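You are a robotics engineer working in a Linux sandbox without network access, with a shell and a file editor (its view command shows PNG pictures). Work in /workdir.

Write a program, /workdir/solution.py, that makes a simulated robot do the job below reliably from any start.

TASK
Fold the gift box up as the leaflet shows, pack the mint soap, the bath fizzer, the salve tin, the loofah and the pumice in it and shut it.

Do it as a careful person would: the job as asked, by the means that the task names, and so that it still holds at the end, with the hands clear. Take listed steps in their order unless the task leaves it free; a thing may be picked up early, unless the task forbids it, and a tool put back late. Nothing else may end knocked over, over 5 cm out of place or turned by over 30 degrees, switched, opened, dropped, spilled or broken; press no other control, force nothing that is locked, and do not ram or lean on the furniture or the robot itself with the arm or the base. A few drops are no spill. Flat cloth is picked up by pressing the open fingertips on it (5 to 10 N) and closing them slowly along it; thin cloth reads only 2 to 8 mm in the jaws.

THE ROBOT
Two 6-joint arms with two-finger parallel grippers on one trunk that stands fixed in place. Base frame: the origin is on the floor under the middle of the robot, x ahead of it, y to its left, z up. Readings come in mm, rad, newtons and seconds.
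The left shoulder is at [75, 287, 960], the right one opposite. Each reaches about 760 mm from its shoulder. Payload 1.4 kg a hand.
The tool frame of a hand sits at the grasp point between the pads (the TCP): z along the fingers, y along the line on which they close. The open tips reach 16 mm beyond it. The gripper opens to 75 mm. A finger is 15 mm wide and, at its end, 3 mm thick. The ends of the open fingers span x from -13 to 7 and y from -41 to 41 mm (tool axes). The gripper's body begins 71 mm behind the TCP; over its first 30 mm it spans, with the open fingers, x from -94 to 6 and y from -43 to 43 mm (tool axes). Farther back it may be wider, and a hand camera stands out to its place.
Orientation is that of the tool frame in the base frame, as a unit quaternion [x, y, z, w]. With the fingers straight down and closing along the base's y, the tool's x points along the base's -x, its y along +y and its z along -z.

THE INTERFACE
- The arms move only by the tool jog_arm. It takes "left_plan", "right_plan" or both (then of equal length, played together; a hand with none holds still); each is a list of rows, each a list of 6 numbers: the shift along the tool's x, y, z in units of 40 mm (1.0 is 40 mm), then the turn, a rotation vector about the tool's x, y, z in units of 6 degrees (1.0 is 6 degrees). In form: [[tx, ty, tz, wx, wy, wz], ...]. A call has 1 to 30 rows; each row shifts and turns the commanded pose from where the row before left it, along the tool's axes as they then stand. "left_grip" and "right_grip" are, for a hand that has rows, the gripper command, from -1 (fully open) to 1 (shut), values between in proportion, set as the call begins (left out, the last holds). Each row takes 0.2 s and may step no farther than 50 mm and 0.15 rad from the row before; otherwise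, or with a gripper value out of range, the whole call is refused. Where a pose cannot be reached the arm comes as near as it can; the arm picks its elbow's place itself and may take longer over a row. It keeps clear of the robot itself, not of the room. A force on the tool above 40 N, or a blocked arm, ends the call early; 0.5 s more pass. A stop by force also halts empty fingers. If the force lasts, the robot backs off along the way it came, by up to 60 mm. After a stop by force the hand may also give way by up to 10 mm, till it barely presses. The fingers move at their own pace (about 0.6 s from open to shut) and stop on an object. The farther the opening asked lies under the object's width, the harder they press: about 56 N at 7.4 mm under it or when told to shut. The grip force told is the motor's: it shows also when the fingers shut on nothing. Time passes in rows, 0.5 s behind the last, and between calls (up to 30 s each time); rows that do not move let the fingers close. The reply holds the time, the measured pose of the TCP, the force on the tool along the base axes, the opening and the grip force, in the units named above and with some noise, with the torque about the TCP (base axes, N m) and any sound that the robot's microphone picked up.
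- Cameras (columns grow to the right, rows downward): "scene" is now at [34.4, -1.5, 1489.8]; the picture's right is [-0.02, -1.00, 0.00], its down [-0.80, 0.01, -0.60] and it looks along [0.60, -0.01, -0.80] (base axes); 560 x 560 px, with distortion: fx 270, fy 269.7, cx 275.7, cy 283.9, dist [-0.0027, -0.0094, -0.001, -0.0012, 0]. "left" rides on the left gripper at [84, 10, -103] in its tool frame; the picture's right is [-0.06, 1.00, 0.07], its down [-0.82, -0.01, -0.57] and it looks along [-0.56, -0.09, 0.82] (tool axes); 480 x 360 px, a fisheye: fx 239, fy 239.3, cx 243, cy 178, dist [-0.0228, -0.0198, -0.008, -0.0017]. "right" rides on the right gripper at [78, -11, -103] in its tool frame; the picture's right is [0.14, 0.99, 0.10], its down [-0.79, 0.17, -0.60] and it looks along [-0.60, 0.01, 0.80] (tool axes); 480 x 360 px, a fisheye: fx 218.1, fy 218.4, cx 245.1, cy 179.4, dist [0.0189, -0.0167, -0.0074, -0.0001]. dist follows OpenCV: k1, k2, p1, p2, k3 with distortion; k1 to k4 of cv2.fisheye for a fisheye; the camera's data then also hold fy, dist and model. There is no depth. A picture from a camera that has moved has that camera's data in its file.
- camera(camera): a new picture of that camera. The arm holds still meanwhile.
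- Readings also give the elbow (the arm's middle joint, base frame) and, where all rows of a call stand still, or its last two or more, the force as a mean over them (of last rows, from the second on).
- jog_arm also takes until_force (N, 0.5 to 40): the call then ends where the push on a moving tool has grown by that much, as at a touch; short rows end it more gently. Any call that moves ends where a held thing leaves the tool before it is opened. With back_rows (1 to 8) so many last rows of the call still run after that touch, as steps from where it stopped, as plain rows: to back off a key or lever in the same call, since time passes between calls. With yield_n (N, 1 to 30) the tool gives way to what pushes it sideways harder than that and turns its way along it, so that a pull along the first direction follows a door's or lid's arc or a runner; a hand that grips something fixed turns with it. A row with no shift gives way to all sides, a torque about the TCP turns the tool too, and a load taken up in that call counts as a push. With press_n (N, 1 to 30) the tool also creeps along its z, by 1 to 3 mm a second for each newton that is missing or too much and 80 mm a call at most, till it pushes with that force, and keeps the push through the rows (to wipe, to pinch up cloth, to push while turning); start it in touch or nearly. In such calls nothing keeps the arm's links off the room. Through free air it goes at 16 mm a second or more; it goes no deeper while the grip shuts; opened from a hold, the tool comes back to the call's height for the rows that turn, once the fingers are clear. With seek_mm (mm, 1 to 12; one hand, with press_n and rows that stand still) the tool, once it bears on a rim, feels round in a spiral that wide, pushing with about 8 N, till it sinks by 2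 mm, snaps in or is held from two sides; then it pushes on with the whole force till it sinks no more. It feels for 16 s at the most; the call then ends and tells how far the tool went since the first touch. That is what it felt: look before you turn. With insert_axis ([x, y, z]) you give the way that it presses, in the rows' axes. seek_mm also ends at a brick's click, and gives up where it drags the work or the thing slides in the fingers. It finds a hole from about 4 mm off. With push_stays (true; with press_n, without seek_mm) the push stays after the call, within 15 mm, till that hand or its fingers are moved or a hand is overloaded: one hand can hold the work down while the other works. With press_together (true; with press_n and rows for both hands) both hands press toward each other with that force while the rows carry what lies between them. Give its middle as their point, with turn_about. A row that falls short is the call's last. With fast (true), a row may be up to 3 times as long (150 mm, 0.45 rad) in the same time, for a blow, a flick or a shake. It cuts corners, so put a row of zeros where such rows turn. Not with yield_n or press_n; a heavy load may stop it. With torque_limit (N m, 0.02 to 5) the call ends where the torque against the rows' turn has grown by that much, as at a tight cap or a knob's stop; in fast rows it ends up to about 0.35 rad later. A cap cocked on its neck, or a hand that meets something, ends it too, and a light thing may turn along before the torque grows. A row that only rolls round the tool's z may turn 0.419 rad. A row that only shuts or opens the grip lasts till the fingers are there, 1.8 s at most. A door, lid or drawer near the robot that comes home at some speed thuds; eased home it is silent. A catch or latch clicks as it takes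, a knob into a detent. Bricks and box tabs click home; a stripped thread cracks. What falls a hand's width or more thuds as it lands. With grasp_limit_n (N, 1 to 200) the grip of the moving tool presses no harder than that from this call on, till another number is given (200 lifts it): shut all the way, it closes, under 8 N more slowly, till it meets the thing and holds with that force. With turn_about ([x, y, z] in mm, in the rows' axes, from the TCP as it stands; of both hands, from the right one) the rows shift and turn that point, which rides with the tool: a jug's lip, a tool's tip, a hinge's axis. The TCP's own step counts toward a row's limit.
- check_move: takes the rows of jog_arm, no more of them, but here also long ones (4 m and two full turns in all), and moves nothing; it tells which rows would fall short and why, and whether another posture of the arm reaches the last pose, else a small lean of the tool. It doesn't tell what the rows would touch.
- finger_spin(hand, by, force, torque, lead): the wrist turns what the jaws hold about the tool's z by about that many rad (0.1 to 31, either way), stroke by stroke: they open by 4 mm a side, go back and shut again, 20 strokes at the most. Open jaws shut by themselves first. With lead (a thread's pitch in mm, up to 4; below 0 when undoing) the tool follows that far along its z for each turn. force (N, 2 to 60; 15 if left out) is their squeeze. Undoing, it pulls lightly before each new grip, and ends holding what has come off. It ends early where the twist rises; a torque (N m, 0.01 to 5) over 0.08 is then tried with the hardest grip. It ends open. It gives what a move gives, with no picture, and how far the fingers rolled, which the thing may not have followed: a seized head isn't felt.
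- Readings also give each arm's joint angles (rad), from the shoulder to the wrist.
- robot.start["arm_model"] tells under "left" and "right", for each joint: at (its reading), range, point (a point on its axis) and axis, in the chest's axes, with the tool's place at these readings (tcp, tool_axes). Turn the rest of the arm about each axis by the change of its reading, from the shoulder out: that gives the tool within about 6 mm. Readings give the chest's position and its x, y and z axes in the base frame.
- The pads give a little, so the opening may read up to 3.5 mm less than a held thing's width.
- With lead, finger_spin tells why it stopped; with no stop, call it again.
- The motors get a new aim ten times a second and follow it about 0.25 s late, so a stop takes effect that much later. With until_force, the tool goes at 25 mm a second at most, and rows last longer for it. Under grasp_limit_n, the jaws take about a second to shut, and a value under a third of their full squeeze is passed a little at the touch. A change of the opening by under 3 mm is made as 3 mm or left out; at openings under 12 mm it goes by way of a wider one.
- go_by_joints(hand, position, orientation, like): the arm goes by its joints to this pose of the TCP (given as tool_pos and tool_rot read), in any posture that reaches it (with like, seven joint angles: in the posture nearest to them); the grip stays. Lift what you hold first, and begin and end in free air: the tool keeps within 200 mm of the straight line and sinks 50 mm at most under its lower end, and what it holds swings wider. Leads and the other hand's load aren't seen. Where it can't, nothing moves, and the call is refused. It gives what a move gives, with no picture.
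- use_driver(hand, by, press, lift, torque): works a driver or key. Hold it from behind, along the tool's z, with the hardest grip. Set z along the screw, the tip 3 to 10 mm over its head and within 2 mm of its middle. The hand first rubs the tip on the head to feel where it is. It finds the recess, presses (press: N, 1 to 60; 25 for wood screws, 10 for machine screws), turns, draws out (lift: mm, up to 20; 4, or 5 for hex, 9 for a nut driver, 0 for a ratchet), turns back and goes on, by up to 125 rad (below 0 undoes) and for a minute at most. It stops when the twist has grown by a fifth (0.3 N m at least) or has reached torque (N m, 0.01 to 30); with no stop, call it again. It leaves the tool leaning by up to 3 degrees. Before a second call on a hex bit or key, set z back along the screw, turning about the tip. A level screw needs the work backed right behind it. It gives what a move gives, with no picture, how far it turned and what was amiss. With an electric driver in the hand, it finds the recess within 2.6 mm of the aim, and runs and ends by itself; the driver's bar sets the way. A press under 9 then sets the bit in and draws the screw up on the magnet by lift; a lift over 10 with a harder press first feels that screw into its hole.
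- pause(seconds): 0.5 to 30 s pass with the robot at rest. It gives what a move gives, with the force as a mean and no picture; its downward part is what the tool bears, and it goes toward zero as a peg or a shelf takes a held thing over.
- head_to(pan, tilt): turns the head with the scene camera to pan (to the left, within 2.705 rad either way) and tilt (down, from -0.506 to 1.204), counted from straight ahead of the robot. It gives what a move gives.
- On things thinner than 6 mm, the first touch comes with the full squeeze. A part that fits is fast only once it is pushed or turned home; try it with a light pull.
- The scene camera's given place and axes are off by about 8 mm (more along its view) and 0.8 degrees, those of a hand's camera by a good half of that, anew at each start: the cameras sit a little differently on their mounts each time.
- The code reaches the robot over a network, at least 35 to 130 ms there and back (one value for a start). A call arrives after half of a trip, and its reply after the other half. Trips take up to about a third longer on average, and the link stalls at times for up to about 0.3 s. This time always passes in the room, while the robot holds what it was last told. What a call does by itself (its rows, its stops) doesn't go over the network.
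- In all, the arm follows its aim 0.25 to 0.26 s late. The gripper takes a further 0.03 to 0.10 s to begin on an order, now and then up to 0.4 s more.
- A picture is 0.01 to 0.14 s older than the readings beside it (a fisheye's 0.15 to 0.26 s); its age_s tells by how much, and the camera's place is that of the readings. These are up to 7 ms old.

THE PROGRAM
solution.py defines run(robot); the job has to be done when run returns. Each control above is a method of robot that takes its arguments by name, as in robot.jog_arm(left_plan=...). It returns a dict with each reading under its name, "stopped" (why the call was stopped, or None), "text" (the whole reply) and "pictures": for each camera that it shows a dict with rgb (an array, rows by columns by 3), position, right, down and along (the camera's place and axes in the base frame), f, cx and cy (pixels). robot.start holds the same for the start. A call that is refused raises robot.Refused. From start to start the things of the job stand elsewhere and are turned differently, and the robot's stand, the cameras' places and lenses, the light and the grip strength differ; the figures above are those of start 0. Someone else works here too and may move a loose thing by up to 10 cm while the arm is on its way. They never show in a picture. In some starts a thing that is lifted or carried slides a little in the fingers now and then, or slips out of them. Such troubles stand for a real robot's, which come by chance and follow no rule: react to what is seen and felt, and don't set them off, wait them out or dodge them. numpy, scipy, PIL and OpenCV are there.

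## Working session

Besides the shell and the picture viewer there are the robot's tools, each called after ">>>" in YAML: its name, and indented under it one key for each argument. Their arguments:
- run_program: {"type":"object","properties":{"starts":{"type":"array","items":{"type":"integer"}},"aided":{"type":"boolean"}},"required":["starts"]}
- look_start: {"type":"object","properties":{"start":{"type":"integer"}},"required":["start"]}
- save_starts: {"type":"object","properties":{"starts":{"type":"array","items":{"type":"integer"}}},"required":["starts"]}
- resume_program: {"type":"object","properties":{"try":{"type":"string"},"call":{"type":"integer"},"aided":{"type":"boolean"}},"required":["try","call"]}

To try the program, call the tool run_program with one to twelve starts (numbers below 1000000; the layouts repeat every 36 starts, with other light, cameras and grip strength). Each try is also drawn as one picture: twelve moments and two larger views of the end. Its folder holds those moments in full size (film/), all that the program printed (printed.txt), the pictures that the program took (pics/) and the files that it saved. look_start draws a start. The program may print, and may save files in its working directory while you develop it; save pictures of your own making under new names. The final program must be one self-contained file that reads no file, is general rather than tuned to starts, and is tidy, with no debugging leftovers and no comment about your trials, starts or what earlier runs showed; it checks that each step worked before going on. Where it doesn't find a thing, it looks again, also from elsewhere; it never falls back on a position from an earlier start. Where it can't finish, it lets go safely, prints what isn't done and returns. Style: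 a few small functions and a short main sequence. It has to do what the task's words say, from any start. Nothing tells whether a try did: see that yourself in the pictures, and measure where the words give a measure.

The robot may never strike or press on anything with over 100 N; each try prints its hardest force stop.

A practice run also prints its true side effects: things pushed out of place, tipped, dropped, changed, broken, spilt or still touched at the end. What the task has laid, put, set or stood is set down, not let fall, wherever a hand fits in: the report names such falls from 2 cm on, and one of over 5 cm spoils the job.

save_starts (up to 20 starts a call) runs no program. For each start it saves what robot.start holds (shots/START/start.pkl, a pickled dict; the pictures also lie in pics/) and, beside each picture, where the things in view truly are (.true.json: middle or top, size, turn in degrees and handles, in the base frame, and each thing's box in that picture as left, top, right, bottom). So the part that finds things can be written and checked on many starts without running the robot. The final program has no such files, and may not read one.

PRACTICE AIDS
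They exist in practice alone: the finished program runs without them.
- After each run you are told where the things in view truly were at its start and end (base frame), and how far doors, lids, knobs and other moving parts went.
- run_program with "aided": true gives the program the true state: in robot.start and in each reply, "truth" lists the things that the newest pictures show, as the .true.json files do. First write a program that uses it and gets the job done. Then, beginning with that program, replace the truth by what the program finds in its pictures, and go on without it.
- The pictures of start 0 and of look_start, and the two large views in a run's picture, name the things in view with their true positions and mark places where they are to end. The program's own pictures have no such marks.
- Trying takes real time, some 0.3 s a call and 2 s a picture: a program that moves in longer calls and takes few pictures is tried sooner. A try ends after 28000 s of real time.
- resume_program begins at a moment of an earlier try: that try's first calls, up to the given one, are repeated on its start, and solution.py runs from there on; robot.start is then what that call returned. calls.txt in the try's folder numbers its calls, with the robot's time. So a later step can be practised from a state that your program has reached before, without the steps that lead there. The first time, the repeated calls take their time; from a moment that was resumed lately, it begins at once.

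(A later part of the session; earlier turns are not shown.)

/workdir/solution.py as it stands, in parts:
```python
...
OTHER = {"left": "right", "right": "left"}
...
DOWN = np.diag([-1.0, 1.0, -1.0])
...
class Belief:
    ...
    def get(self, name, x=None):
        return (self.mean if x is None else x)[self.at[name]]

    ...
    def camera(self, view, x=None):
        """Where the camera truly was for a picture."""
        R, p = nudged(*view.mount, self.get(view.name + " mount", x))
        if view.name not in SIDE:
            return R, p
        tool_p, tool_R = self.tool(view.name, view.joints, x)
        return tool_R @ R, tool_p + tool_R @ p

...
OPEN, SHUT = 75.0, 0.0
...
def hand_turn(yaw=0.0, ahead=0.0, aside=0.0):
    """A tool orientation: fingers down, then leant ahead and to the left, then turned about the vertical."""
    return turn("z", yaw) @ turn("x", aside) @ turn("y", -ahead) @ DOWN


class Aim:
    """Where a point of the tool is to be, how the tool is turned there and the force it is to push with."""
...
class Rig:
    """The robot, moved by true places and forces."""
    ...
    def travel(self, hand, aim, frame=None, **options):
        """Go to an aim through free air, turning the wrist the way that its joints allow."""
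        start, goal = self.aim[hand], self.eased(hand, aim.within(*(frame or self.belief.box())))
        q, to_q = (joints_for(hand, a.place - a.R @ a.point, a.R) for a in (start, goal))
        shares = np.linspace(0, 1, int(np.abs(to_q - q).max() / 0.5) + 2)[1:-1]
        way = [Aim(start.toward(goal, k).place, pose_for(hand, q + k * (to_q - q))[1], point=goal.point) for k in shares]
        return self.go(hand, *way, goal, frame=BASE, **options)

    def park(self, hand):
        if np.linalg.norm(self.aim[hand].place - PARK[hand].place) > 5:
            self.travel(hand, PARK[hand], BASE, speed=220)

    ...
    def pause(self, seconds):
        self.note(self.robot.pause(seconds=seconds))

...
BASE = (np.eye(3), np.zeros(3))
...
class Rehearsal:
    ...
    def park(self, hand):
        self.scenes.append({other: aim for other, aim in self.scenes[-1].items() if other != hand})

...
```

View /tmp/a.png

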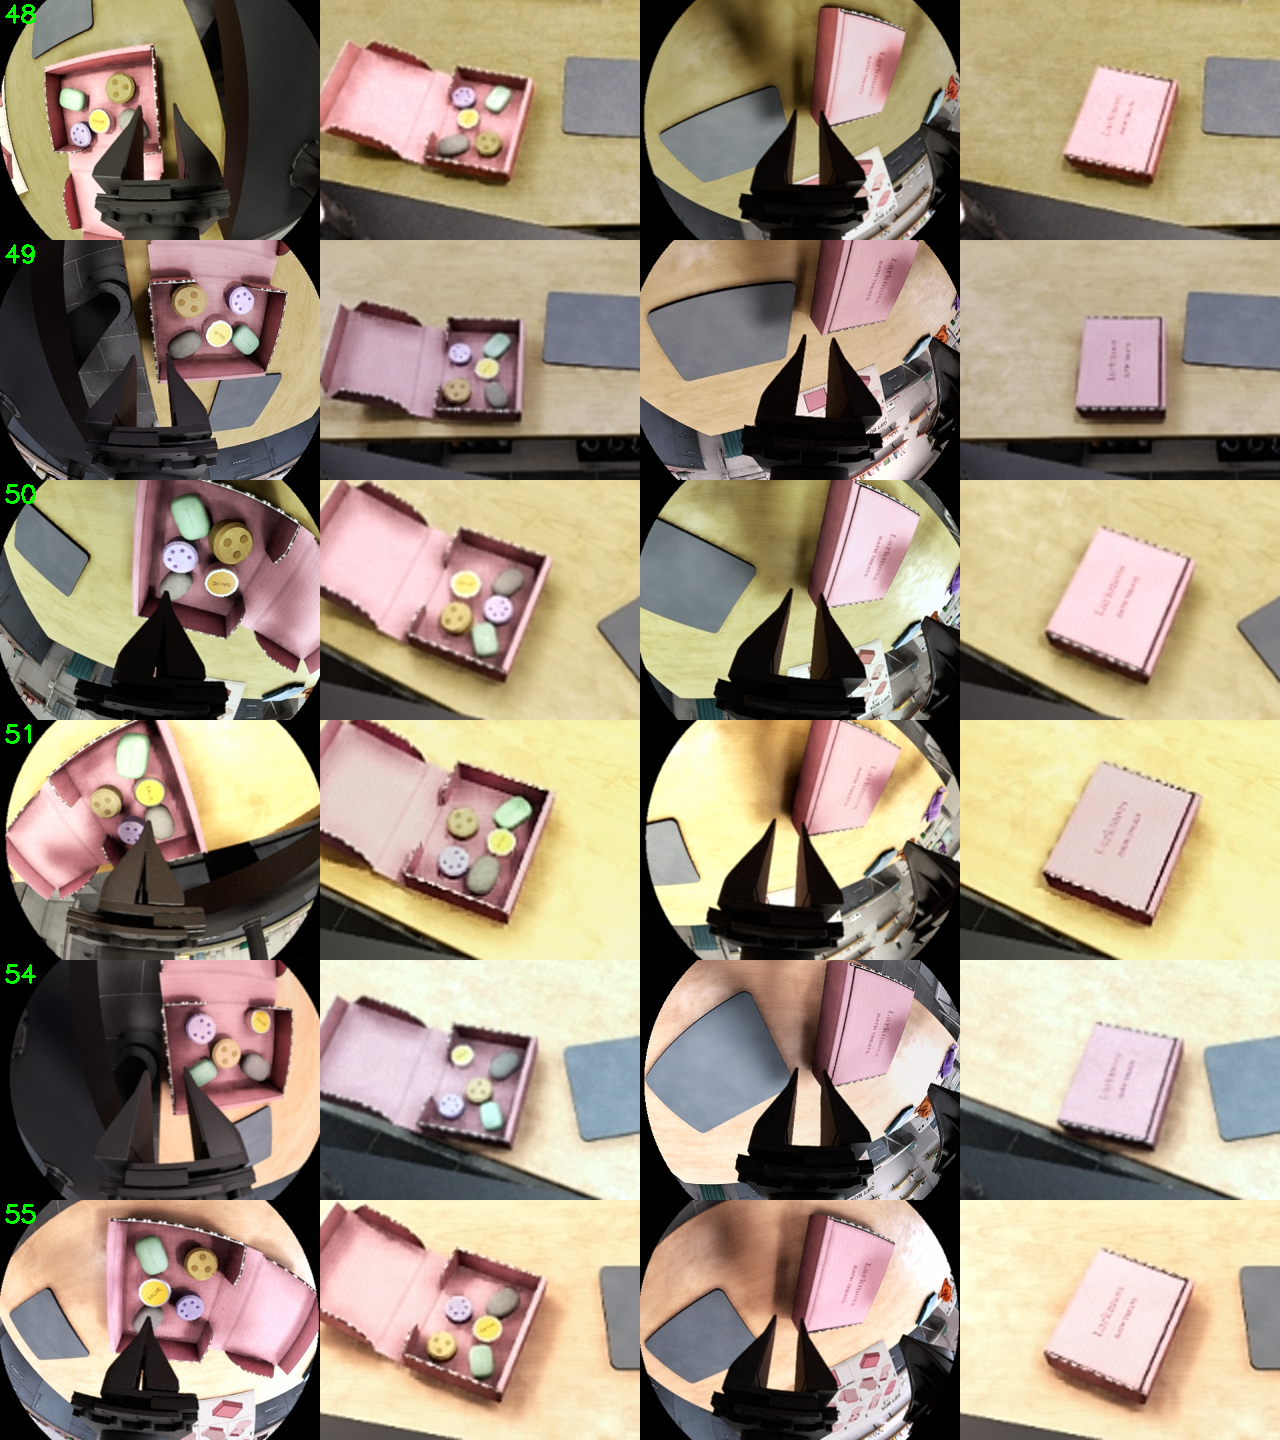

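>>> run_program:
  starts: [56,59,60,61,62,63]

```text
start 56: the program ran to its end; ended at 1364 s after 890 calls; force stops 1, the hardest at 40 N; side effects: none; picture: runs/112_start56/film.png
truly, at the start (base frame, mm): gift box middle [386.0, 168.0, 740.0], turned -53.0 degrees; mint soap middle [497.0, -101.0, 757.0], turned 13.0 degrees; gift box inside top [387.0, 169.0, 741.0], turned -53.0 degrees; bath fizzer middle [542.0, -176.0, 758.0], turned 42.0 degrees; salve tin middle [478.0, -167.0, 757.0], turned 136.0 degrees; loofah middle [409.0, -122.0, 759.0]; pumice middle [384.0, -222.0, 759.0], turned 6.0 degrees; treats board middle [459.0, -158.0, 743.0], turned -60.0 degrees; gift box inner wall middle [261.0, 73.0, 740.0], turned to -0.0 degrees (shut 90.0, open 0.0); gift box wall top middle [283.0, 89.0, 740.0], turned to -0.0 degrees (shut 90.0, open 0.0); gift box front wall middle [305.0, 106.0, 740.0], turned to -0.0 degrees (shut 90.0, open 0.0); gift box right front ear middle [378.0, 9.0, 740.0], turned to -0.0 degrees (shut 90.0, open 0.0); gift box left front ear middle [231.0, 202.0, 740.0], turned to -0.0 degrees (shut 90.0, open 0.0); gift box right side middle [459.0, 72.0, 740.0], turned to 0.0 degrees (shut 90.0, open 0.0); gift box left side middle [312.0, 264.0, 740.0], turned to 0.0 degrees (shut 90.0, open 0.0); gift box back wall middle [466.0, 229.0, 740.0], turned to -0.0 degrees (shut 90.0, open 0.0)
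truly, at the end (base frame, mm): gift box middle [350.0, 71.0, 740.0], turned -11.0 degrees; mint soap middle [299.0, 59.0, 751.0], turned 37.0 degrees; gift box inside top [350.0, 73.0, 741.0], turned -11.0 degrees; bath fizzer middle [341.0, 84.0, 752.0], turned 31.0 degrees; salve tin middle [303.0, 114.0, 751.0], turned 80.0 degrees; loofah middle [407.0, 101.0, 753.0]; pumice middle [393.0, 39.0, 753.0], turned 135.0 degrees; treats board middle [459.0, -158.0, 743.0], turned -60.0 degrees; gift box left back ear middle [297.0, 157.0, 764.0], turned to 89.5 degrees (shut 90.0, open 0.0)
truly, parts that move: gift box inner wall turns from 90 (shut) to 0 (open) degrees: -0 at the start, -0 to 108.7 on the way, 89.3 at the end; gift box wall top turns from 90 (shut) to 0 (open) degrees: -0 at the start, -0.2 to 97.4 on the way, 89.9 at the end; gift box front wall turns from 90 (shut) to 0 (open) degrees: -0 at the start, -0.7 to 90.9 on the way, 89.4 at the end; gift box right front ear turns from 90 (shut) to 0 (open) degrees: -0 at the start, -27.8 to 157.5 on the way, 89.6 at the end; gift box left front ear turns from 90 (shut) to 0 (open) degrees: -0 at the start, -32.5 to 141 on the way, 89.6 at the end; gift box right side turns from 90 (shut) to 0 (open) degrees: 0 at the start, 0 to 148 on the way, 90.3 at the end; gift box left side turns from 90 (shut) to 0 (open) degrees: 0 at the start, 0 to 149.2 on the way, 90.6 at the end; gift box back wall turns from 90 (shut) to 0 (open) degrees: -0 at the start, -1.4 to 87.9 on the way, 87.8 at the end

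start 59: the program ran to its end; ended at 1286 s after 848 calls; force stops 0; side effects: none; picture: runs/112_start59/film.png
truly, at the start (base frame, mm): gift box middle [277.0, 270.0, 736.0], turned -57.0 degrees; mint soap middle [252.0, -66.0, 755.0], turned 52.0 degrees; gift box inside top [278.0, 271.0, 738.0], turned -57.0 degrees; bath fizzer middle [351.0, -73.0, 756.0], turned -147.0 degrees; salve tin middle [308.0, -36.0, 754.0], turned 67.0 degrees; loofah middle [306.0, -128.0, 756.0]; pumice middle [380.0, -167.0, 754.0], turned -161.0 degrees; treats board middle [322.0, -114.0, 739.0], turned 36.0 degrees; gift box right side middle [343.0, 168.0, 736.0], turned to 0.0 degrees (shut 90.0, open 0.0); gift box right front ear middle [257.0, 112.0, 736.0], turned to -0.0 degrees (shut 90.0, open 0.0); gift box front wall middle [192.0, 214.0, 736.0], turned to -0.0 degrees (shut 90.0, open 0.0); gift box wall top middle [169.0, 199.0, 736.0], turned to -0.0 degrees (shut 90.0, open 0.0); gift box right back ear middle [427.0, 223.0, 736.0], turned to 0.0 degrees (shut 90.0, open 0.0); gift box inner wall middle [146.0, 184.0, 736.0], turned to -0.0 degrees (shut 90.0, open 0.0); gift box back wall middle [362.0, 325.0, 736.0], turned to -0.0 degrees (shut 90.0, open 0.0); gift box left side middle [211.0, 371.0, 736.0], turned to 0.0 degrees (shut 90.0, open 0.0)
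truly, at the end (base frame, mm): gift box middle [334.0, 144.0, 736.0], turned -1.0 degrees; mint soap middle [392.0, 181.0, 749.0], turned -118.0 degrees; gift box inside top [334.0, 146.0, 738.0], turned -1.0 degrees; bath fizzer middle [348.0, 159.0, 750.0], turned 3.0 degrees; salve tin middle [310.0, 189.0, 748.0], turned 142.0 degrees; loofah middle [310.0, 116.0, 749.0]; pumice middle [381.0, 117.0, 748.0], turned -31.0 degrees; gift box left back ear middle [266.0, 218.0, 761.0], turned to 89.4 degrees (shut 90.0, open 0.0); gift box back wall middle [335.0, 222.0, 761.0], turned to 87.5 degrees (shut 90.0, open 0.0); gift box right back ear middle [404.0, 217.0, 761.0], turned to 89.4 degrees (shut 90.0, open 0.0); treats board middle [322.0, -114.0, 739.0], turned 36.0 degrees; gift box lid middle [334.0, 151.0, 783.0], turned to 94.3 degrees (shut 90.0, open 0.0); gift box left lid wing middle [243.0, 150.0, 764.0], turned to 92.2 degrees (shut 90.0, open 0.0); gift box left side middle [238.0, 145.0, 761.0], turned to 89.9 degrees (shut 90.0, open 0.0)
truly, parts that move: gift box right side turns from 90 (shut) to 0 (open) degrees: 0 at the start, 0 to 149.8 on the way, 89.8 at the end; gift box right front ear turns from 90 (shut) to 0 (open) degrees: -0 at the start, -34.9 to 151.5 on the way, 89.6 at the end; gift box front wall turns from 90 (shut) to 0 (open) degrees: -0 at the start, -0.2 to 90.9 on the way, 89.4 at the end; gift box wall top turns from 90 (shut) to 0 (open) degrees: -0 at the start, -0.1 to 97.1 on the way, 94.4 at the end; gift box right back ear turns from 90 (shut) to 0 (open) degrees: 0 at the start, -35.4 to 153.2 on the way, 89.4 at the end; gift box inner wall turns from 90 (shut) to 0 (open) degrees: -0 at the start, -0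 to 110 on the way, 84.7 at the end; gift box back wall turns from 90 (shut) to 0 (open) degrees: -0 at the start, -1.5 to 87.5 on the way, 87.5 at the end; gift box left side turns from 90 (shut) to 0 (open) degrees: 0 at the start, 0 to 147.6 on the way, 89.9 at the end

start 60: the program ran to its end; ended at 1439 s after 968 calls; force stops 0; side effects: none; picture: runs/112_start60/film.png
truly, at the start (base frame, mm): gift box middle [412.0, 330.0, 744.0], turned -16.0 degrees; mint soap middle [448.0, -74.0, 762.0], turned -43.0 degrees; gift box inside top [412.0, 332.0, 745.0], turned -16.0 degrees; bath fizzer middle [392.0, -16.0, 764.0], turned -149.0 degrees; salve tin middle [498.0, -51.0, 762.0], turned -177.0 degrees; loofah middle [459.0, 35.0, 764.0]; pumice middle [522.0, 63.0, 762.0], turned 69.0 degrees; gift box left front ear middle [268.0, 264.0, 744.0], turned to -0.0 degrees (shut 90.0, open 0.0); gift box wall top middle [377.0, 206.0, 744.0], turned to -0.0 degrees (shut 90.0, open 0.0); gift box front wall middle [385.0, 233.0, 744.0], turned to -0.0 degrees (shut 90.0, open 0.0); gift box inner wall middle [370.0, 179.0, 744.0], turned to -0.0 degrees (shut 90.0, open 0.0); gift box left side middle [295.0, 363.0, 744.0], turned to 0.0 degrees (shut 90.0, open 0.0); gift box right front ear middle [501.0, 199.0, 744.0], turned to -0.0 degrees (shut 90.0, open 0.0); gift box right side middle [528.0, 298.0, 744.0], turned to 0.0 degrees (shut 90.0, open 0.0); gift box left back ear middle [322.0, 460.0, 744.0], turned to 0.0 degrees (shut 90.0, open 0.0); gift box back wall middle [439.0, 428.0, 744.0], turned to -0.0 degrees (shut 90.0, open 0.0)
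truly, at the end (base frame, mm): gift box middle [336.0, 200.0, 744.0], turned -1.0 degrees; mint soap middle [316.0, 230.0, 756.0], turned 133.0 degrees; gift box inside top [336.0, 202.0, 745.0], turned -1.0 degrees; bath fizzer middle [386.0, 245.0, 758.0], turned 72.0 degrees; salve tin middle [398.0, 168.0, 756.0], turned -160.0 degrees; loofah middle [284.0, 178.0, 758.0]; pumice middle [343.0, 177.0, 756.0], turned -31.0 degrees; gift box left back ear middle [268.0, 274.0, 768.0], turned to 89.4 degrees (shut 90.0, open 0.0); gift box back wall middle [337.0, 278.0, 768.0], turned to 87.4 degrees (shut 90.0, open 0.0); gift box right back ear middle [406.0, 273.0, 768.0], turned to 89.4 degrees (shut 90.0, open 0.0); gift box lid middle [336.0, 207.0, 792.0], turned to 92.9 degrees (shut 90.0, open 0.0); gift box left lid wing middle [245.0, 205.0, 774.0], turned to 92.5 degrees (shut 90.0, open 0.0); gift box left side middle [239.0, 201.0, 768.0], turned to 90.0 degrees (shut 90.0, open 0.0); gift box right lid wing middle [427.0, 203.0, 774.0], turned to 93.0 degrees (shut 90.0, open 0.0); gift box right side middle [432.0, 199.0, 768.0], turned to 90.3 degrees (shut 90.0, open 0.0)
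truly, parts that move: gift box left front ear turns from 90 (shut) to 0 (open) degrees: -0 at the start, -28.5 to 142.3 on the way, 89.6 at the end; gift box wall top turns from 90 (shut) to 0 (open) degrees: -0 at the start, -0.2 to 97.5 on the way, 93.8 at the end; gift box front wall turns from 90 (shut) to 0 (open) degrees: -0 at the start, -0.1 to 90.7 on the way, 89.4 at the end; gift box inner wall turns from 90 (shut) to 0 (open) degrees: -0 at the start, -0 to 109.8 on the way, 85.3 at the end; gift box left side turns from 90 (shut) to 0 (open) degrees: 0 at the start, 0 to 148.4 on the way, 90 at the end; gift box right front ear turns from 90 (shut) to 0 (open) degrees: -0 at the start, -31.8 to 151.7 on the way, 89.6 at the end; gift box right side turns from 90 (shut) to 0 (open) degrees: 0 at the start, 0 to 149.1 on the way, 90.3 at the end; gift box left back ear turns from 90 (shut) to 0 (open) degrees: 0 at the start, -29.1 to 157.7 on the way, 89.4 at the end

start 61: the program ran to its end; ended at 1371 s after 889 calls; force stops 0; side effects: none; picture: runs/112_start61/film.png
truly, at the start (base frame, mm): gift box middle [345.0, 126.0, 744.0], turned -78.0 degrees; mint soap middle [485.0, -226.0, 762.0], turned -55.0 degrees; gift box inside top [346.0, 126.0, 745.0], turned -78.0 degrees; bath fizzer middle [413.0, -249.0, 762.0], turned -114.0 degrees; salve tin middle [468.0, -143.0, 761.0], turned -177.0 degrees; loofah middle [375.0, -157.0, 762.0]; pumice middle [406.0, -69.0, 763.0], turned 62.0 degrees; gift box front wall middle [245.0, 105.0, 744.0], turned to -0.0 degrees (shut 90.0, open 0.0); treats board middle [440.0, -145.0, 747.0], turned -169.0 degrees; gift box wall top middle [218.0, 100.0, 744.0],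 turned to -0.0 degrees (shut 90.0, open 0.0); gift box right side middle [369.0, 7.0, 744.0], turned to 0.0 degrees (shut 90.0, open 0.0); gift box back wall middle [444.0, 147.0, 744.0], turned to -0.0 degrees (shut 90.0, open 0.0); gift box left side middle [320.0, 245.0, 744.0], turned to 0.0 degrees (shut 90.0, open 0.0); gift box inner wall middle [191.0, 94.0, 744.0], turned to -0.0 degrees (shut 90.0, open 0.0); gift box right front ear middle [269.0, -13.0, 744.0], turned to -0.0 degrees (shut 90.0, open 0.0); gift box left front ear middle [220.0, 223.0, 744.0], turned to -0.0 degrees (shut 90.0, open 0.0)
truly, at the end (base frame, mm): gift box middle [361.0, 84.0, 744.0], turned -2.0 degrees; mint soap middle [318.0, 59.0, 756.0], turned 24.0 degrees; gift box inside top [361.0, 86.0, 745.0], turned -2.0 degrees; bath fizzer middle [351.0, 100.0, 757.0], turned -100.0 degrees; salve tin middle [306.0, 121.0, 755.0], turned 139.0 degrees; loofah middle [413.0, 121.0, 756.0]; pumice middle [413.0, 53.0, 757.0], turned 155.0 degrees; treats board middle [440.0, -149.0, 747.0], turned -168.0 degrees; gift box left back ear middle [295.0, 160.0, 768.0], turned to 89.4 degrees (shut 90.0, open 0.0); gift box back wall middle [364.0, 162.0, 768.0], turned to 87.5 degrees (shut 90.0, open 0.0)
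truly, parts that move: gift box front wall turns from 90 (shut) to 0 (open) degrees: -0 at the start, -0.3 to 91 on the way, 89.4 at the end; gift box wall top turns from 90 (shut) to 0 (open) degrees: -0 at the start, -0.2 to 97.4 on the way, 85.1 at the end; gift box right side turns from 90 (shut) to 0 (open) degrees: 0 at the start, 0 to 151 on the way, 90 at the end; gift box back wall turns from 90 (shut) to 0 (open) degrees: -0 at the start, -1.4 to 88.1 on the way, 87.5 at the end; gift box left side turns from 90 (shut) to 0 (open) degrees: 0 at the start, 0 to 149.2 on the way, 89.8 at the end; gift box inner wall turns from 90 (shut) to 0 (open) degrees: -0 at the start, -0 to 110.3 on the way, 94 at the end; gift box right front ear turns from 90 (shut) to 0 (open) degrees: -0 at the start, -39.8 to 151.7 on the way, 89.6 at the end; gift box left front ear turns from 90 (shut) to 0 (open) degrees: -0 at the start, -32.3 to 135.4 on the way, 89.6 at the end

start 62: the program ran to its end; ended at 1225 s after 784 calls; force stops 0; side effects: none; picture: runs/112_start62/film.png
truly, at the start (base frame, mm): gift box middle [412.0, 116.0, 744.0], turned -138.0 degrees; mint soap middle [334.0, -145.0, 763.0], turned 91.0 degrees; gift box inside top [413.0, 115.0, 746.0], turned -138.0 degrees; bath fizzer middle [409.0, -153.0, 764.0], turned -150.0 degrees; salve tin middle [292.0, -239.0, 762.0], turned -108.0 degrees; loofah middle [379.0, -262.0, 763.0]; pumice middle [338.0, -323.0, 763.0], turned 146.0 degrees; gift box right side middle [322.0, 35.0, 744.0], turned to 0.0 degrees (shut 90.0, open 0.0); gift box right front ear middle [254.0, 111.0, 744.0], turned to -0.0 degrees (shut 90.0, open 0.0); gift box right back ear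 middle [390.0, -40.0, 744.0], turned to 0.0 degrees (shut 90.0, open 0.0); gift box front wall middle [344.0, 191.0, 744.0], turned to -0.0 degrees (shut 90.0, open 0.0); gift box wall top middle [325.0, 212.0, 744.0], turned to -0.0 degrees (shut 90.0, open 0.0); gift box inner wall middle [307.0, 233.0, 744.0], turned to -0.0 degrees (shut 90.0, open 0.0); treats board middle [349.0, -239.0, 747.0], turned -4.0 degrees; gift box back wall middle [480.0, 41.0, 744.0], turned to -0.0 degrees (shut 90.0, open 0.0); gift box right lid wing middle [464.0, -107.0, 744.0], turned to 0.0 degrees (shut 90.0, open 0.0)
truly, at the end (base frame, mm): gift box middle [355.0, 86.0, 744.0], turned -12.0 degrees; mint soap middle [401.0, 46.0, 757.0], turned 141.0 degrees; gift box inside top [355.0, 88.0, 746.0], turned -12.0 degrees; bath fizzer middle [352.0, 89.0, 758.0], turned -114.0 degrees; salve tin middle [384.0, 116.0, 756.0], turned -180.0 degrees; loofah middle [308.0, 130.0, 757.0]; pumice middle [305.0, 67.0, 757.0], turned 169.0 degrees; treats board middle [349.0, -239.0, 747.0], turned -4.0 degrees; gift box left back ear middle [302.0, 172.0, 768.0], turned to 89.8 degrees (shut 90.0, open 0.0)
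truly, parts that move: gift box right side turns from 90 (shut) to 0 (open) degrees: 0 at the start, 0 to 148 on the way, 90.6 at the end; gift box right front ear turns from 90 (shut) to 0 (open) degrees: -0 at the start, -27.8 to 154.8 on the way, 89.6 at the end; gift box right back ear turns from 90 (shut) to 0 (open) degrees: 0 at the start, -27.8 to 152.9 on the way, 85.7 at the end; gift box front wall turns from 90 (shut) to 0 (open) degrees: -0 at the start, -0.5 to 90.7 on the way, 89.4 at the end; gift box wall top turns from 90 (shut) to 0 (open) degrees: -0 at the start, -0.2 to 97 on the way, 93.5 at the end; gift box inner wall turns from 90 (shut) to 0 (open) degrees: -0 at the start, -0 to 110 on the way, 85.7 at the end; gift box back wall turns from 90 (shut) to 0 (open) degrees: -0 at the start, -2.9 to 89.5 on the way, 88 at the end; gift box right lid wing turns from 90 (shut) to 0 (open) degrees: 0 at the start, 0 to 156.8 on the way, 93.2 at the end

start 63: the program ran to its end; ended at 1232 s after 793 calls; force stops 0; side effects: none; picture: runs/112_start63/film.png
truly, at the start (base frame, mm): gift box middle [368.0, 120.0, 733.0], turned -84.0 degrees; mint soap middle [384.0, -274.0, 752.0], turned 57.0 degrees; gift box inside top [370.0, 121.0, 735.0], turned -84.0 degrees; bath fizzer middle [412.0, -210.0, 752.0], turned -143.0 degrees; salve tin middle [305.0, -267.0, 752.0], turned -82.0 degrees; loofah middle [333.0, -169.0, 753.0]; pumice middle [378.0, -97.0, 753.0], turned 0.0 degrees; treats board middle [362.0, -198.0, 736.0], turned 159.0 degrees; gift box right front ear middle [279.0, -11.0, 733.0], turned to -0.0 degrees (shut 90.0, open 0.0); gift box front wall middle [267.0, 110.0, 733.0], turned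 to -0.0 degrees (shut 90.0, open 0.0); gift box wall top middle [240.0, 107.0, 733.0], turned to -0.0 degrees (shut 90.0, open 0.0); gift box inner wall middle [212.0, 104.0, 733.0], turned to -0.0 degrees (shut 90.0, open 0.0); gift box right side middle [381.0, 0.0, 733.0], turned to 0.0 degrees (shut 90.0, open 0.0); gift box left front ear middle [253.0, 230.0, 733.0], turned to -0.0 degrees (shut 90.0, open 0.0); gift box right back ear middle [481.0, 11.0, 733.0], turned to 0.0 degrees (shut 90.0, open 0.0); gift box back wall middle [469.0, 131.0, 733.0], turned to -0.0 degrees (shut 90.0, open 0.0)
truly, at the end (base frame, mm): gift box middle [348.0, 90.0, 733.0], turned -11.0 degrees; mint soap middle [294.0, 72.0, 746.0], turned 17.0 degrees; gift box inside top [349.0, 91.0, 735.0], turned -11.0 degrees; bath fizzer middle [343.0, 119.0, 745.0], turned 177.0 degrees; loofah middle [405.0, 121.0, 746.0]; pumice middle [394.0, 55.0, 747.0], turned 140.0 degrees; treats board middle [362.0, -198.0, 736.0], turned 159.0 degrees; gift box left back ear middle [295.0, 175.0, 758.0], turned to 89.4 degrees (shut 90.0, open 0.0); gift box back wall middle [364.0, 166.0, 758.0], turned to 87.6 degrees (shut 90.0, open 0.0)
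truly, parts that move: gift box right front ear turns from 90 (shut) to 0 (open) degrees: -0 at the start, -37.6 to 158.3 on the way, 89.6 at the end; gift box front wall turns from 90 (shut) to 0 (open) degrees: -0 at the start, -0.5 to 91 on the way, 89.4 at the end; gift box wall top turns from 90 (shut) to 0 (open) degrees: -0 at the start, -0.2 to 97.3 on the way, 91.6 at the end; gift box inner wall turns from 90 (shut) to 0 (open) degrees: -0 at the start, -0 to 108.9 on the way, 87.6 at the end; gift box right side turns from 90 (shut) to 0 (open) degrees: 0 at the start, 0 to 150.4 on the way, 90.4 at the end; gift box left front ear turns from 90 (shut) to 0 (open) degrees: -0 at the start, -33.1 to 139.3 on the way, 89.6 at the end; gift box right back ear turns from 90 (shut) to 0 (open) degrees: 0 at the start, -38.1 to 163.6 on the way, 92.4 at the end; gift box back wall turns from 90 (shut) to 0 (open) degrees: -0 at the start, -1.4 to 87.6 on the way, 87.6 at the end
```

```bash
cd /workdir && cp solution.py final_v1.py; for d in runs/112_*; do echo $d; cat $d/printed.txt; done; dev/E 112
```

```text
runs/112_start56
runs/112_start59
runs/112_start60
runs/112_start61
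runs/112_start62
runs/112_start63
```

View /tmp/a.png

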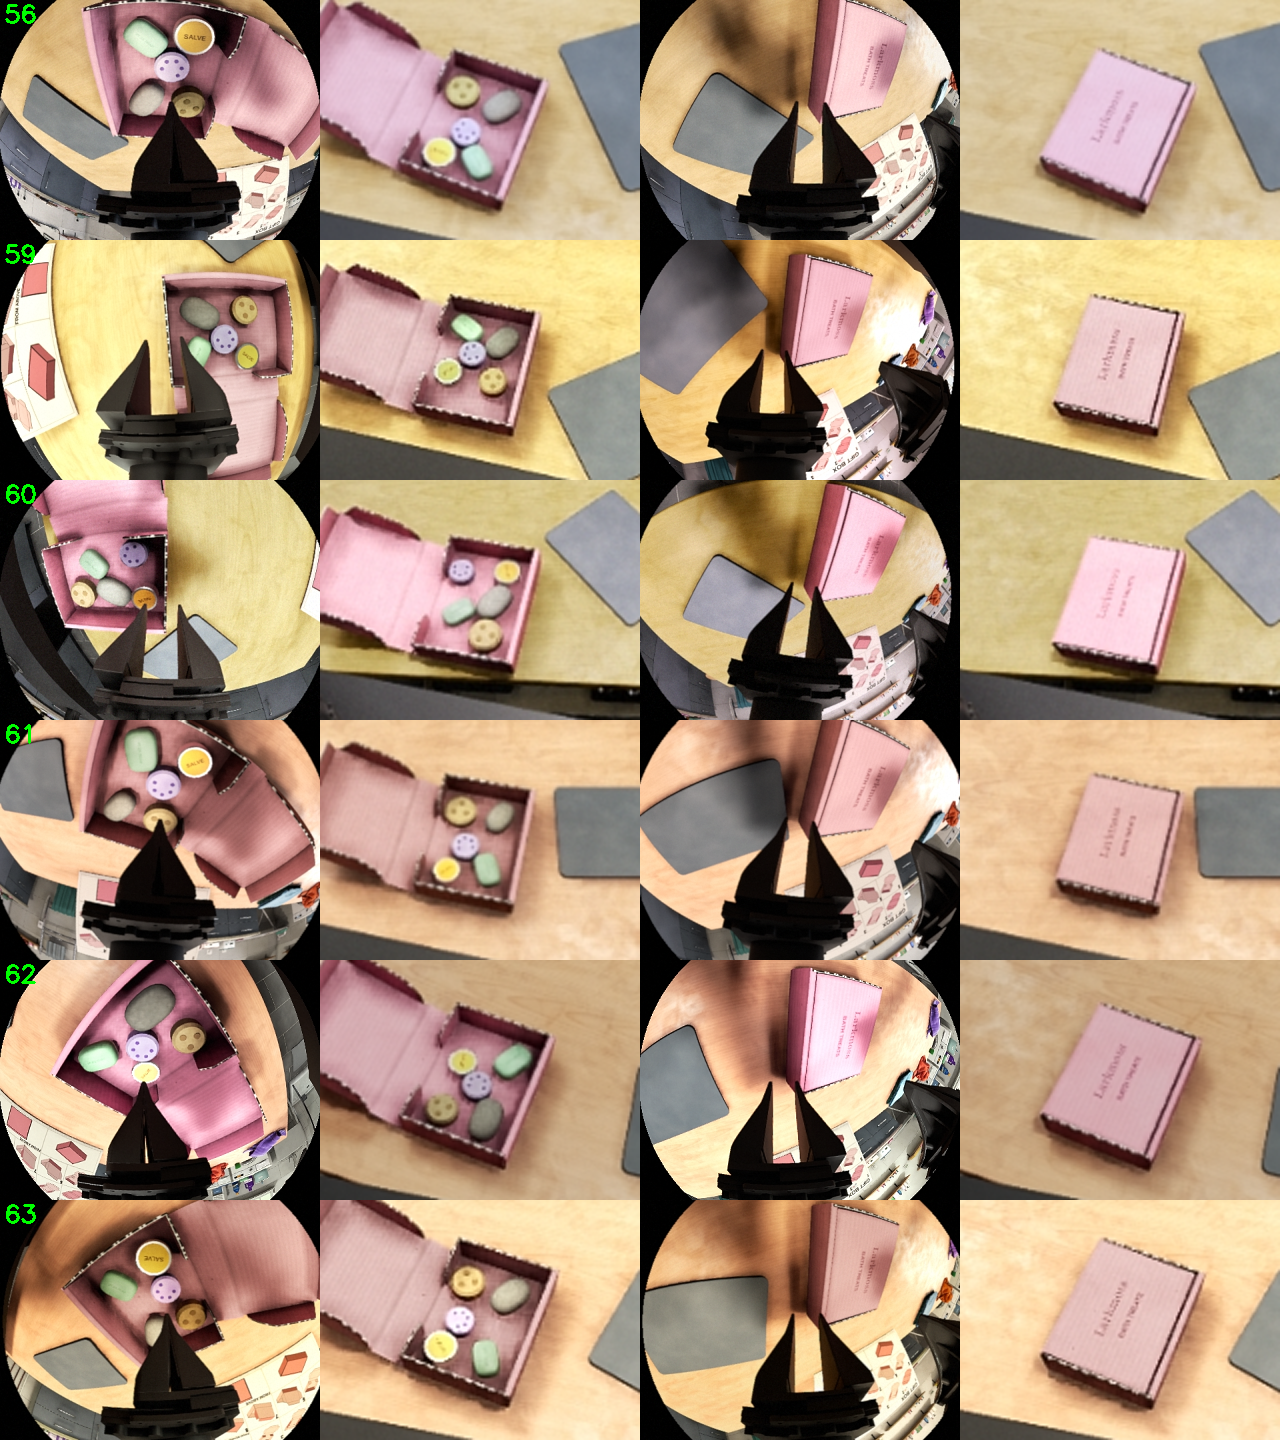

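```bash
cd /workdir && cmp solution.py final_v1.py && cat >> solution.py <<'E'


def run(robot):
    rig = Rig(robot); T = {}
    for hand, place, R in (("left", (330, 250, 930), DOWN), ("left", (380, 150, 930), hand_turn(-60)), ("right", (360, -20, 930), hand_turn(40))):
        rig.park(OTHER[hand]); rig.travel(hand, Aim(place, R), BASE, grip=OPEN); rig.pause(1)
        T.update({t['name']: t for t in robot.camera(camera=hand)['truth']})
    for k, t in T.items(): print(k, t.get('centre'), t.get('now', ''))
E
```

```text
(no output)
```

>>> resume_program:
  try: "111_start50"
  call: 835
  aided: true

```text
start 50: the program ran to its end; ended at 1368 s after 11 calls; force stops 0; side effects: none; picture: runs/113_start50/film.png
truly, at the start (base frame, mm): gift box middle [448.0, 93.0, 742.0], turned -102.0 degrees; mint soap middle [311.0, -315.0, 760.0], turned 122.0 degrees; gift box inside top [450.0, 93.0, 744.0], turned -102.0 degrees; bath fizzer middle [267.0, -259.0, 761.0], turned -169.0 degrees; salve tin middle [352.0, -253.0, 760.0], turned -32.0 degrees; loofah middle [316.0, -189.0, 762.0]; pumice middle [378.0, -155.0, 760.0], turned -165.0 degrees; gift box right front ear middle [323.0, -4.0, 742.0], turned to -0.0 degrees (shut 90.0, open 0.0); treats board middle [339.0, -226.0, 745.0], turned 135.0 degrees; gift box inner wall middle [295.0, 126.0, 742.0], turned to -0.0 degrees (shut 90.0, open 0.0); gift box wall top middle [322.0, 120.0, 742.0], turned to -0.0 degrees (shut 90.0, open 0.0); gift box front wall middle [349.0, 115.0, 742.0], turned to -0.0 degrees (shut 90.0, open 0.0); gift box right side middle [423.0, -25.0, 742.0], turned to 0.0 degrees (shut 90.0, open 0.0); gift box left front ear middle [374.0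, 233.0, 742.0], turned to -0.0 degrees (shut 90.0, open 0.0); gift box right back ear middle [521.0, -46.0, 742.0], turned to 0.0 degrees (shut 90.0, open 0.0); gift box back wall middle [547.0, 72.0, 742.0], turned to -0.0 degrees (shut 90.0, open 0.0)
truly, at the end (base frame, mm): gift box wall top middle [339.0, 5.0, 792.0], turned to 82.4 degrees (shut 90.0, open 0.0); gift box lid flap middle [340.0, 13.0, 770.0], turned to 86.7 degrees (shut 90.0, open 0.0); gift box inner wall middle [339.0, 8.0, 768.0], turned to 96.7 degrees (shut 90.0, open 0.0); gift box front wall middle [338.0, 1.0, 767.0], turned to 89.5 degrees (shut 90.0, open 0.0); gift box lid middle [353.0, 84.0, 791.0], turned to 93.0 degrees (shut 90.0, open 0.0); gift box right side middle [447.0, 60.0, 767.0], turned to 90.9 degrees (shut 90.0, open 0.0); gift box left lid wing middle [263.0, 98.0, 772.0], turned to 92.5 degrees (shut 90.0, open 0.0); gift box left side middle [257.0, 94.0, 767.0], turned to 89.7 degrees (shut 90.0, open 0.0); gift box back wall middle [366.0, 153.0, 767.0], turned to 87.5 degrees (shut 90.0, open 0.0); treats board middle [339.0, -226.0, 745.0], turned 135.0 degrees
truly, parts that move: gift box right front ear turns from 90 (shut) to 0 (open) degrees: -0 at the start, -28.6 to 151.3 on the way, 89.6 at the end; gift box inner wall turns from 90 (shut) to 0 (open) degrees: -0 at the start, -0 to 108.4 on the way, 96.7 at the end; gift box wall top turns from 90 (shut) to 0 (open) degrees: -0 at the start, -0 to 98 on the way, 82.4 at the end; gift box front wall turns from 90 (shut) to 0 (open) degrees: -0 at the start, -0 to 90.5 on the way, 89.5 at the end; gift box right side turns from 90 (shut) to 0 (open) degrees: 0 at the start, 0 to 148.4 on the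 way, 90.9 at the end; gift box left front ear turns from 90 (shut) to 0 (open) degrees: -0 at the start, -31.8 to 140.2 on the way, 89.6 at the end; gift box right back ear turns from 90 (shut) to 0 (open) degrees: 0 at the start, -29.2 to 156.9 on the way, 89.5 at the end; gift box back wall turns from 90 (shut) to 0 (open) degrees: -0 at the start, -1.3 to 87.5 on the way, 87.5 at the end
gift box [352.0, 77.0, 742.0] 
mint soap [296.0, 57.0, 754.0] 
gift box inside None 
bath fizzer [345.0, 47.0, 756.0] 
salve tin [376.0, 104.0, 754.0] 
loofah [320.0, 102.0, 757.0] 
pumice [396.0, 41.0, 754.0] 
gift box left back ear [297.0, 162.0, 767.0] 89.4
gift box back wall [366.0, 153.0, 767.0] 87.5
gift box lid [353.0, 84.0, 791.0] 93.0
gift box right back ear [433.0, 137.0, 766.0] 89.5
gift box left lid wing [263.0, 98.0, 772.0] 92.5
gift box left side [257.0, 94.0, 767.0] 89.7
gift box right side [447.0, 60.0, 767.0] 90.9
gift box wall top [339.0, 5.0, 792.0] 82.4
gift box lid flap [340.0, 13.0, 770.0] 86.7
gift box inner wall [339.0, 8.0, 768.0] 96.7
gift box front wall [338.0, 1.0, 767.0] 89.5
treats board [339.0, -226.0, 745.0]
```

```bash
cd /workdir && cp final_v1.py solution.py; cat runs/113_*/printed.txt; grep -c . runs/11[12]_*/calls.txt | head -3; grep -v -E "s (jog_arm|pause|camera|go_by_joints|head_to)$" runs/11[12]_*/calls.txt | cut -c1-170 | head -50
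```

```text
gift box [352.0, 77.0, 742.0] 
mint soap [296.0, 57.0, 754.0] 
gift box inside None 
bath fizzer [345.0, 47.0, 756.0] 
salve tin [376.0, 104.0, 754.0] 
loofah [320.0, 102.0, 757.0] 
pumice [396.0, 41.0, 754.0] 
gift box left back ear [297.0, 162.0, 767.0] 89.4
gift box back wall [366.0, 153.0, 767.0] 87.5
gift box lid [353.0, 84.0, 791.0] 93.0
gift box right back ear [433.0, 137.0, 766.0] 89.5
gift box left lid wing [263.0, 98.0, 772.0] 92.5
gift box left side [257.0, 94.0, 767.0] 89.7
gift box right side [447.0, 60.0, 767.0] 90.9
gift box wall top [339.0, 5.0, 792.0] 82.4
gift box lid flap [340.0, 13.0, 770.0] 86.7
gift box inner wall [339.0, 8.0, 768.0] 96.7
gift box front wall [338.0, 1.0, 767.0] 89.5
treats board [339.0, -226.0, 745.0] 
runs/111_start48/calls.txt:870
runs/111_start49/calls.txt:845
runs/111_start50/calls.txt:835
```

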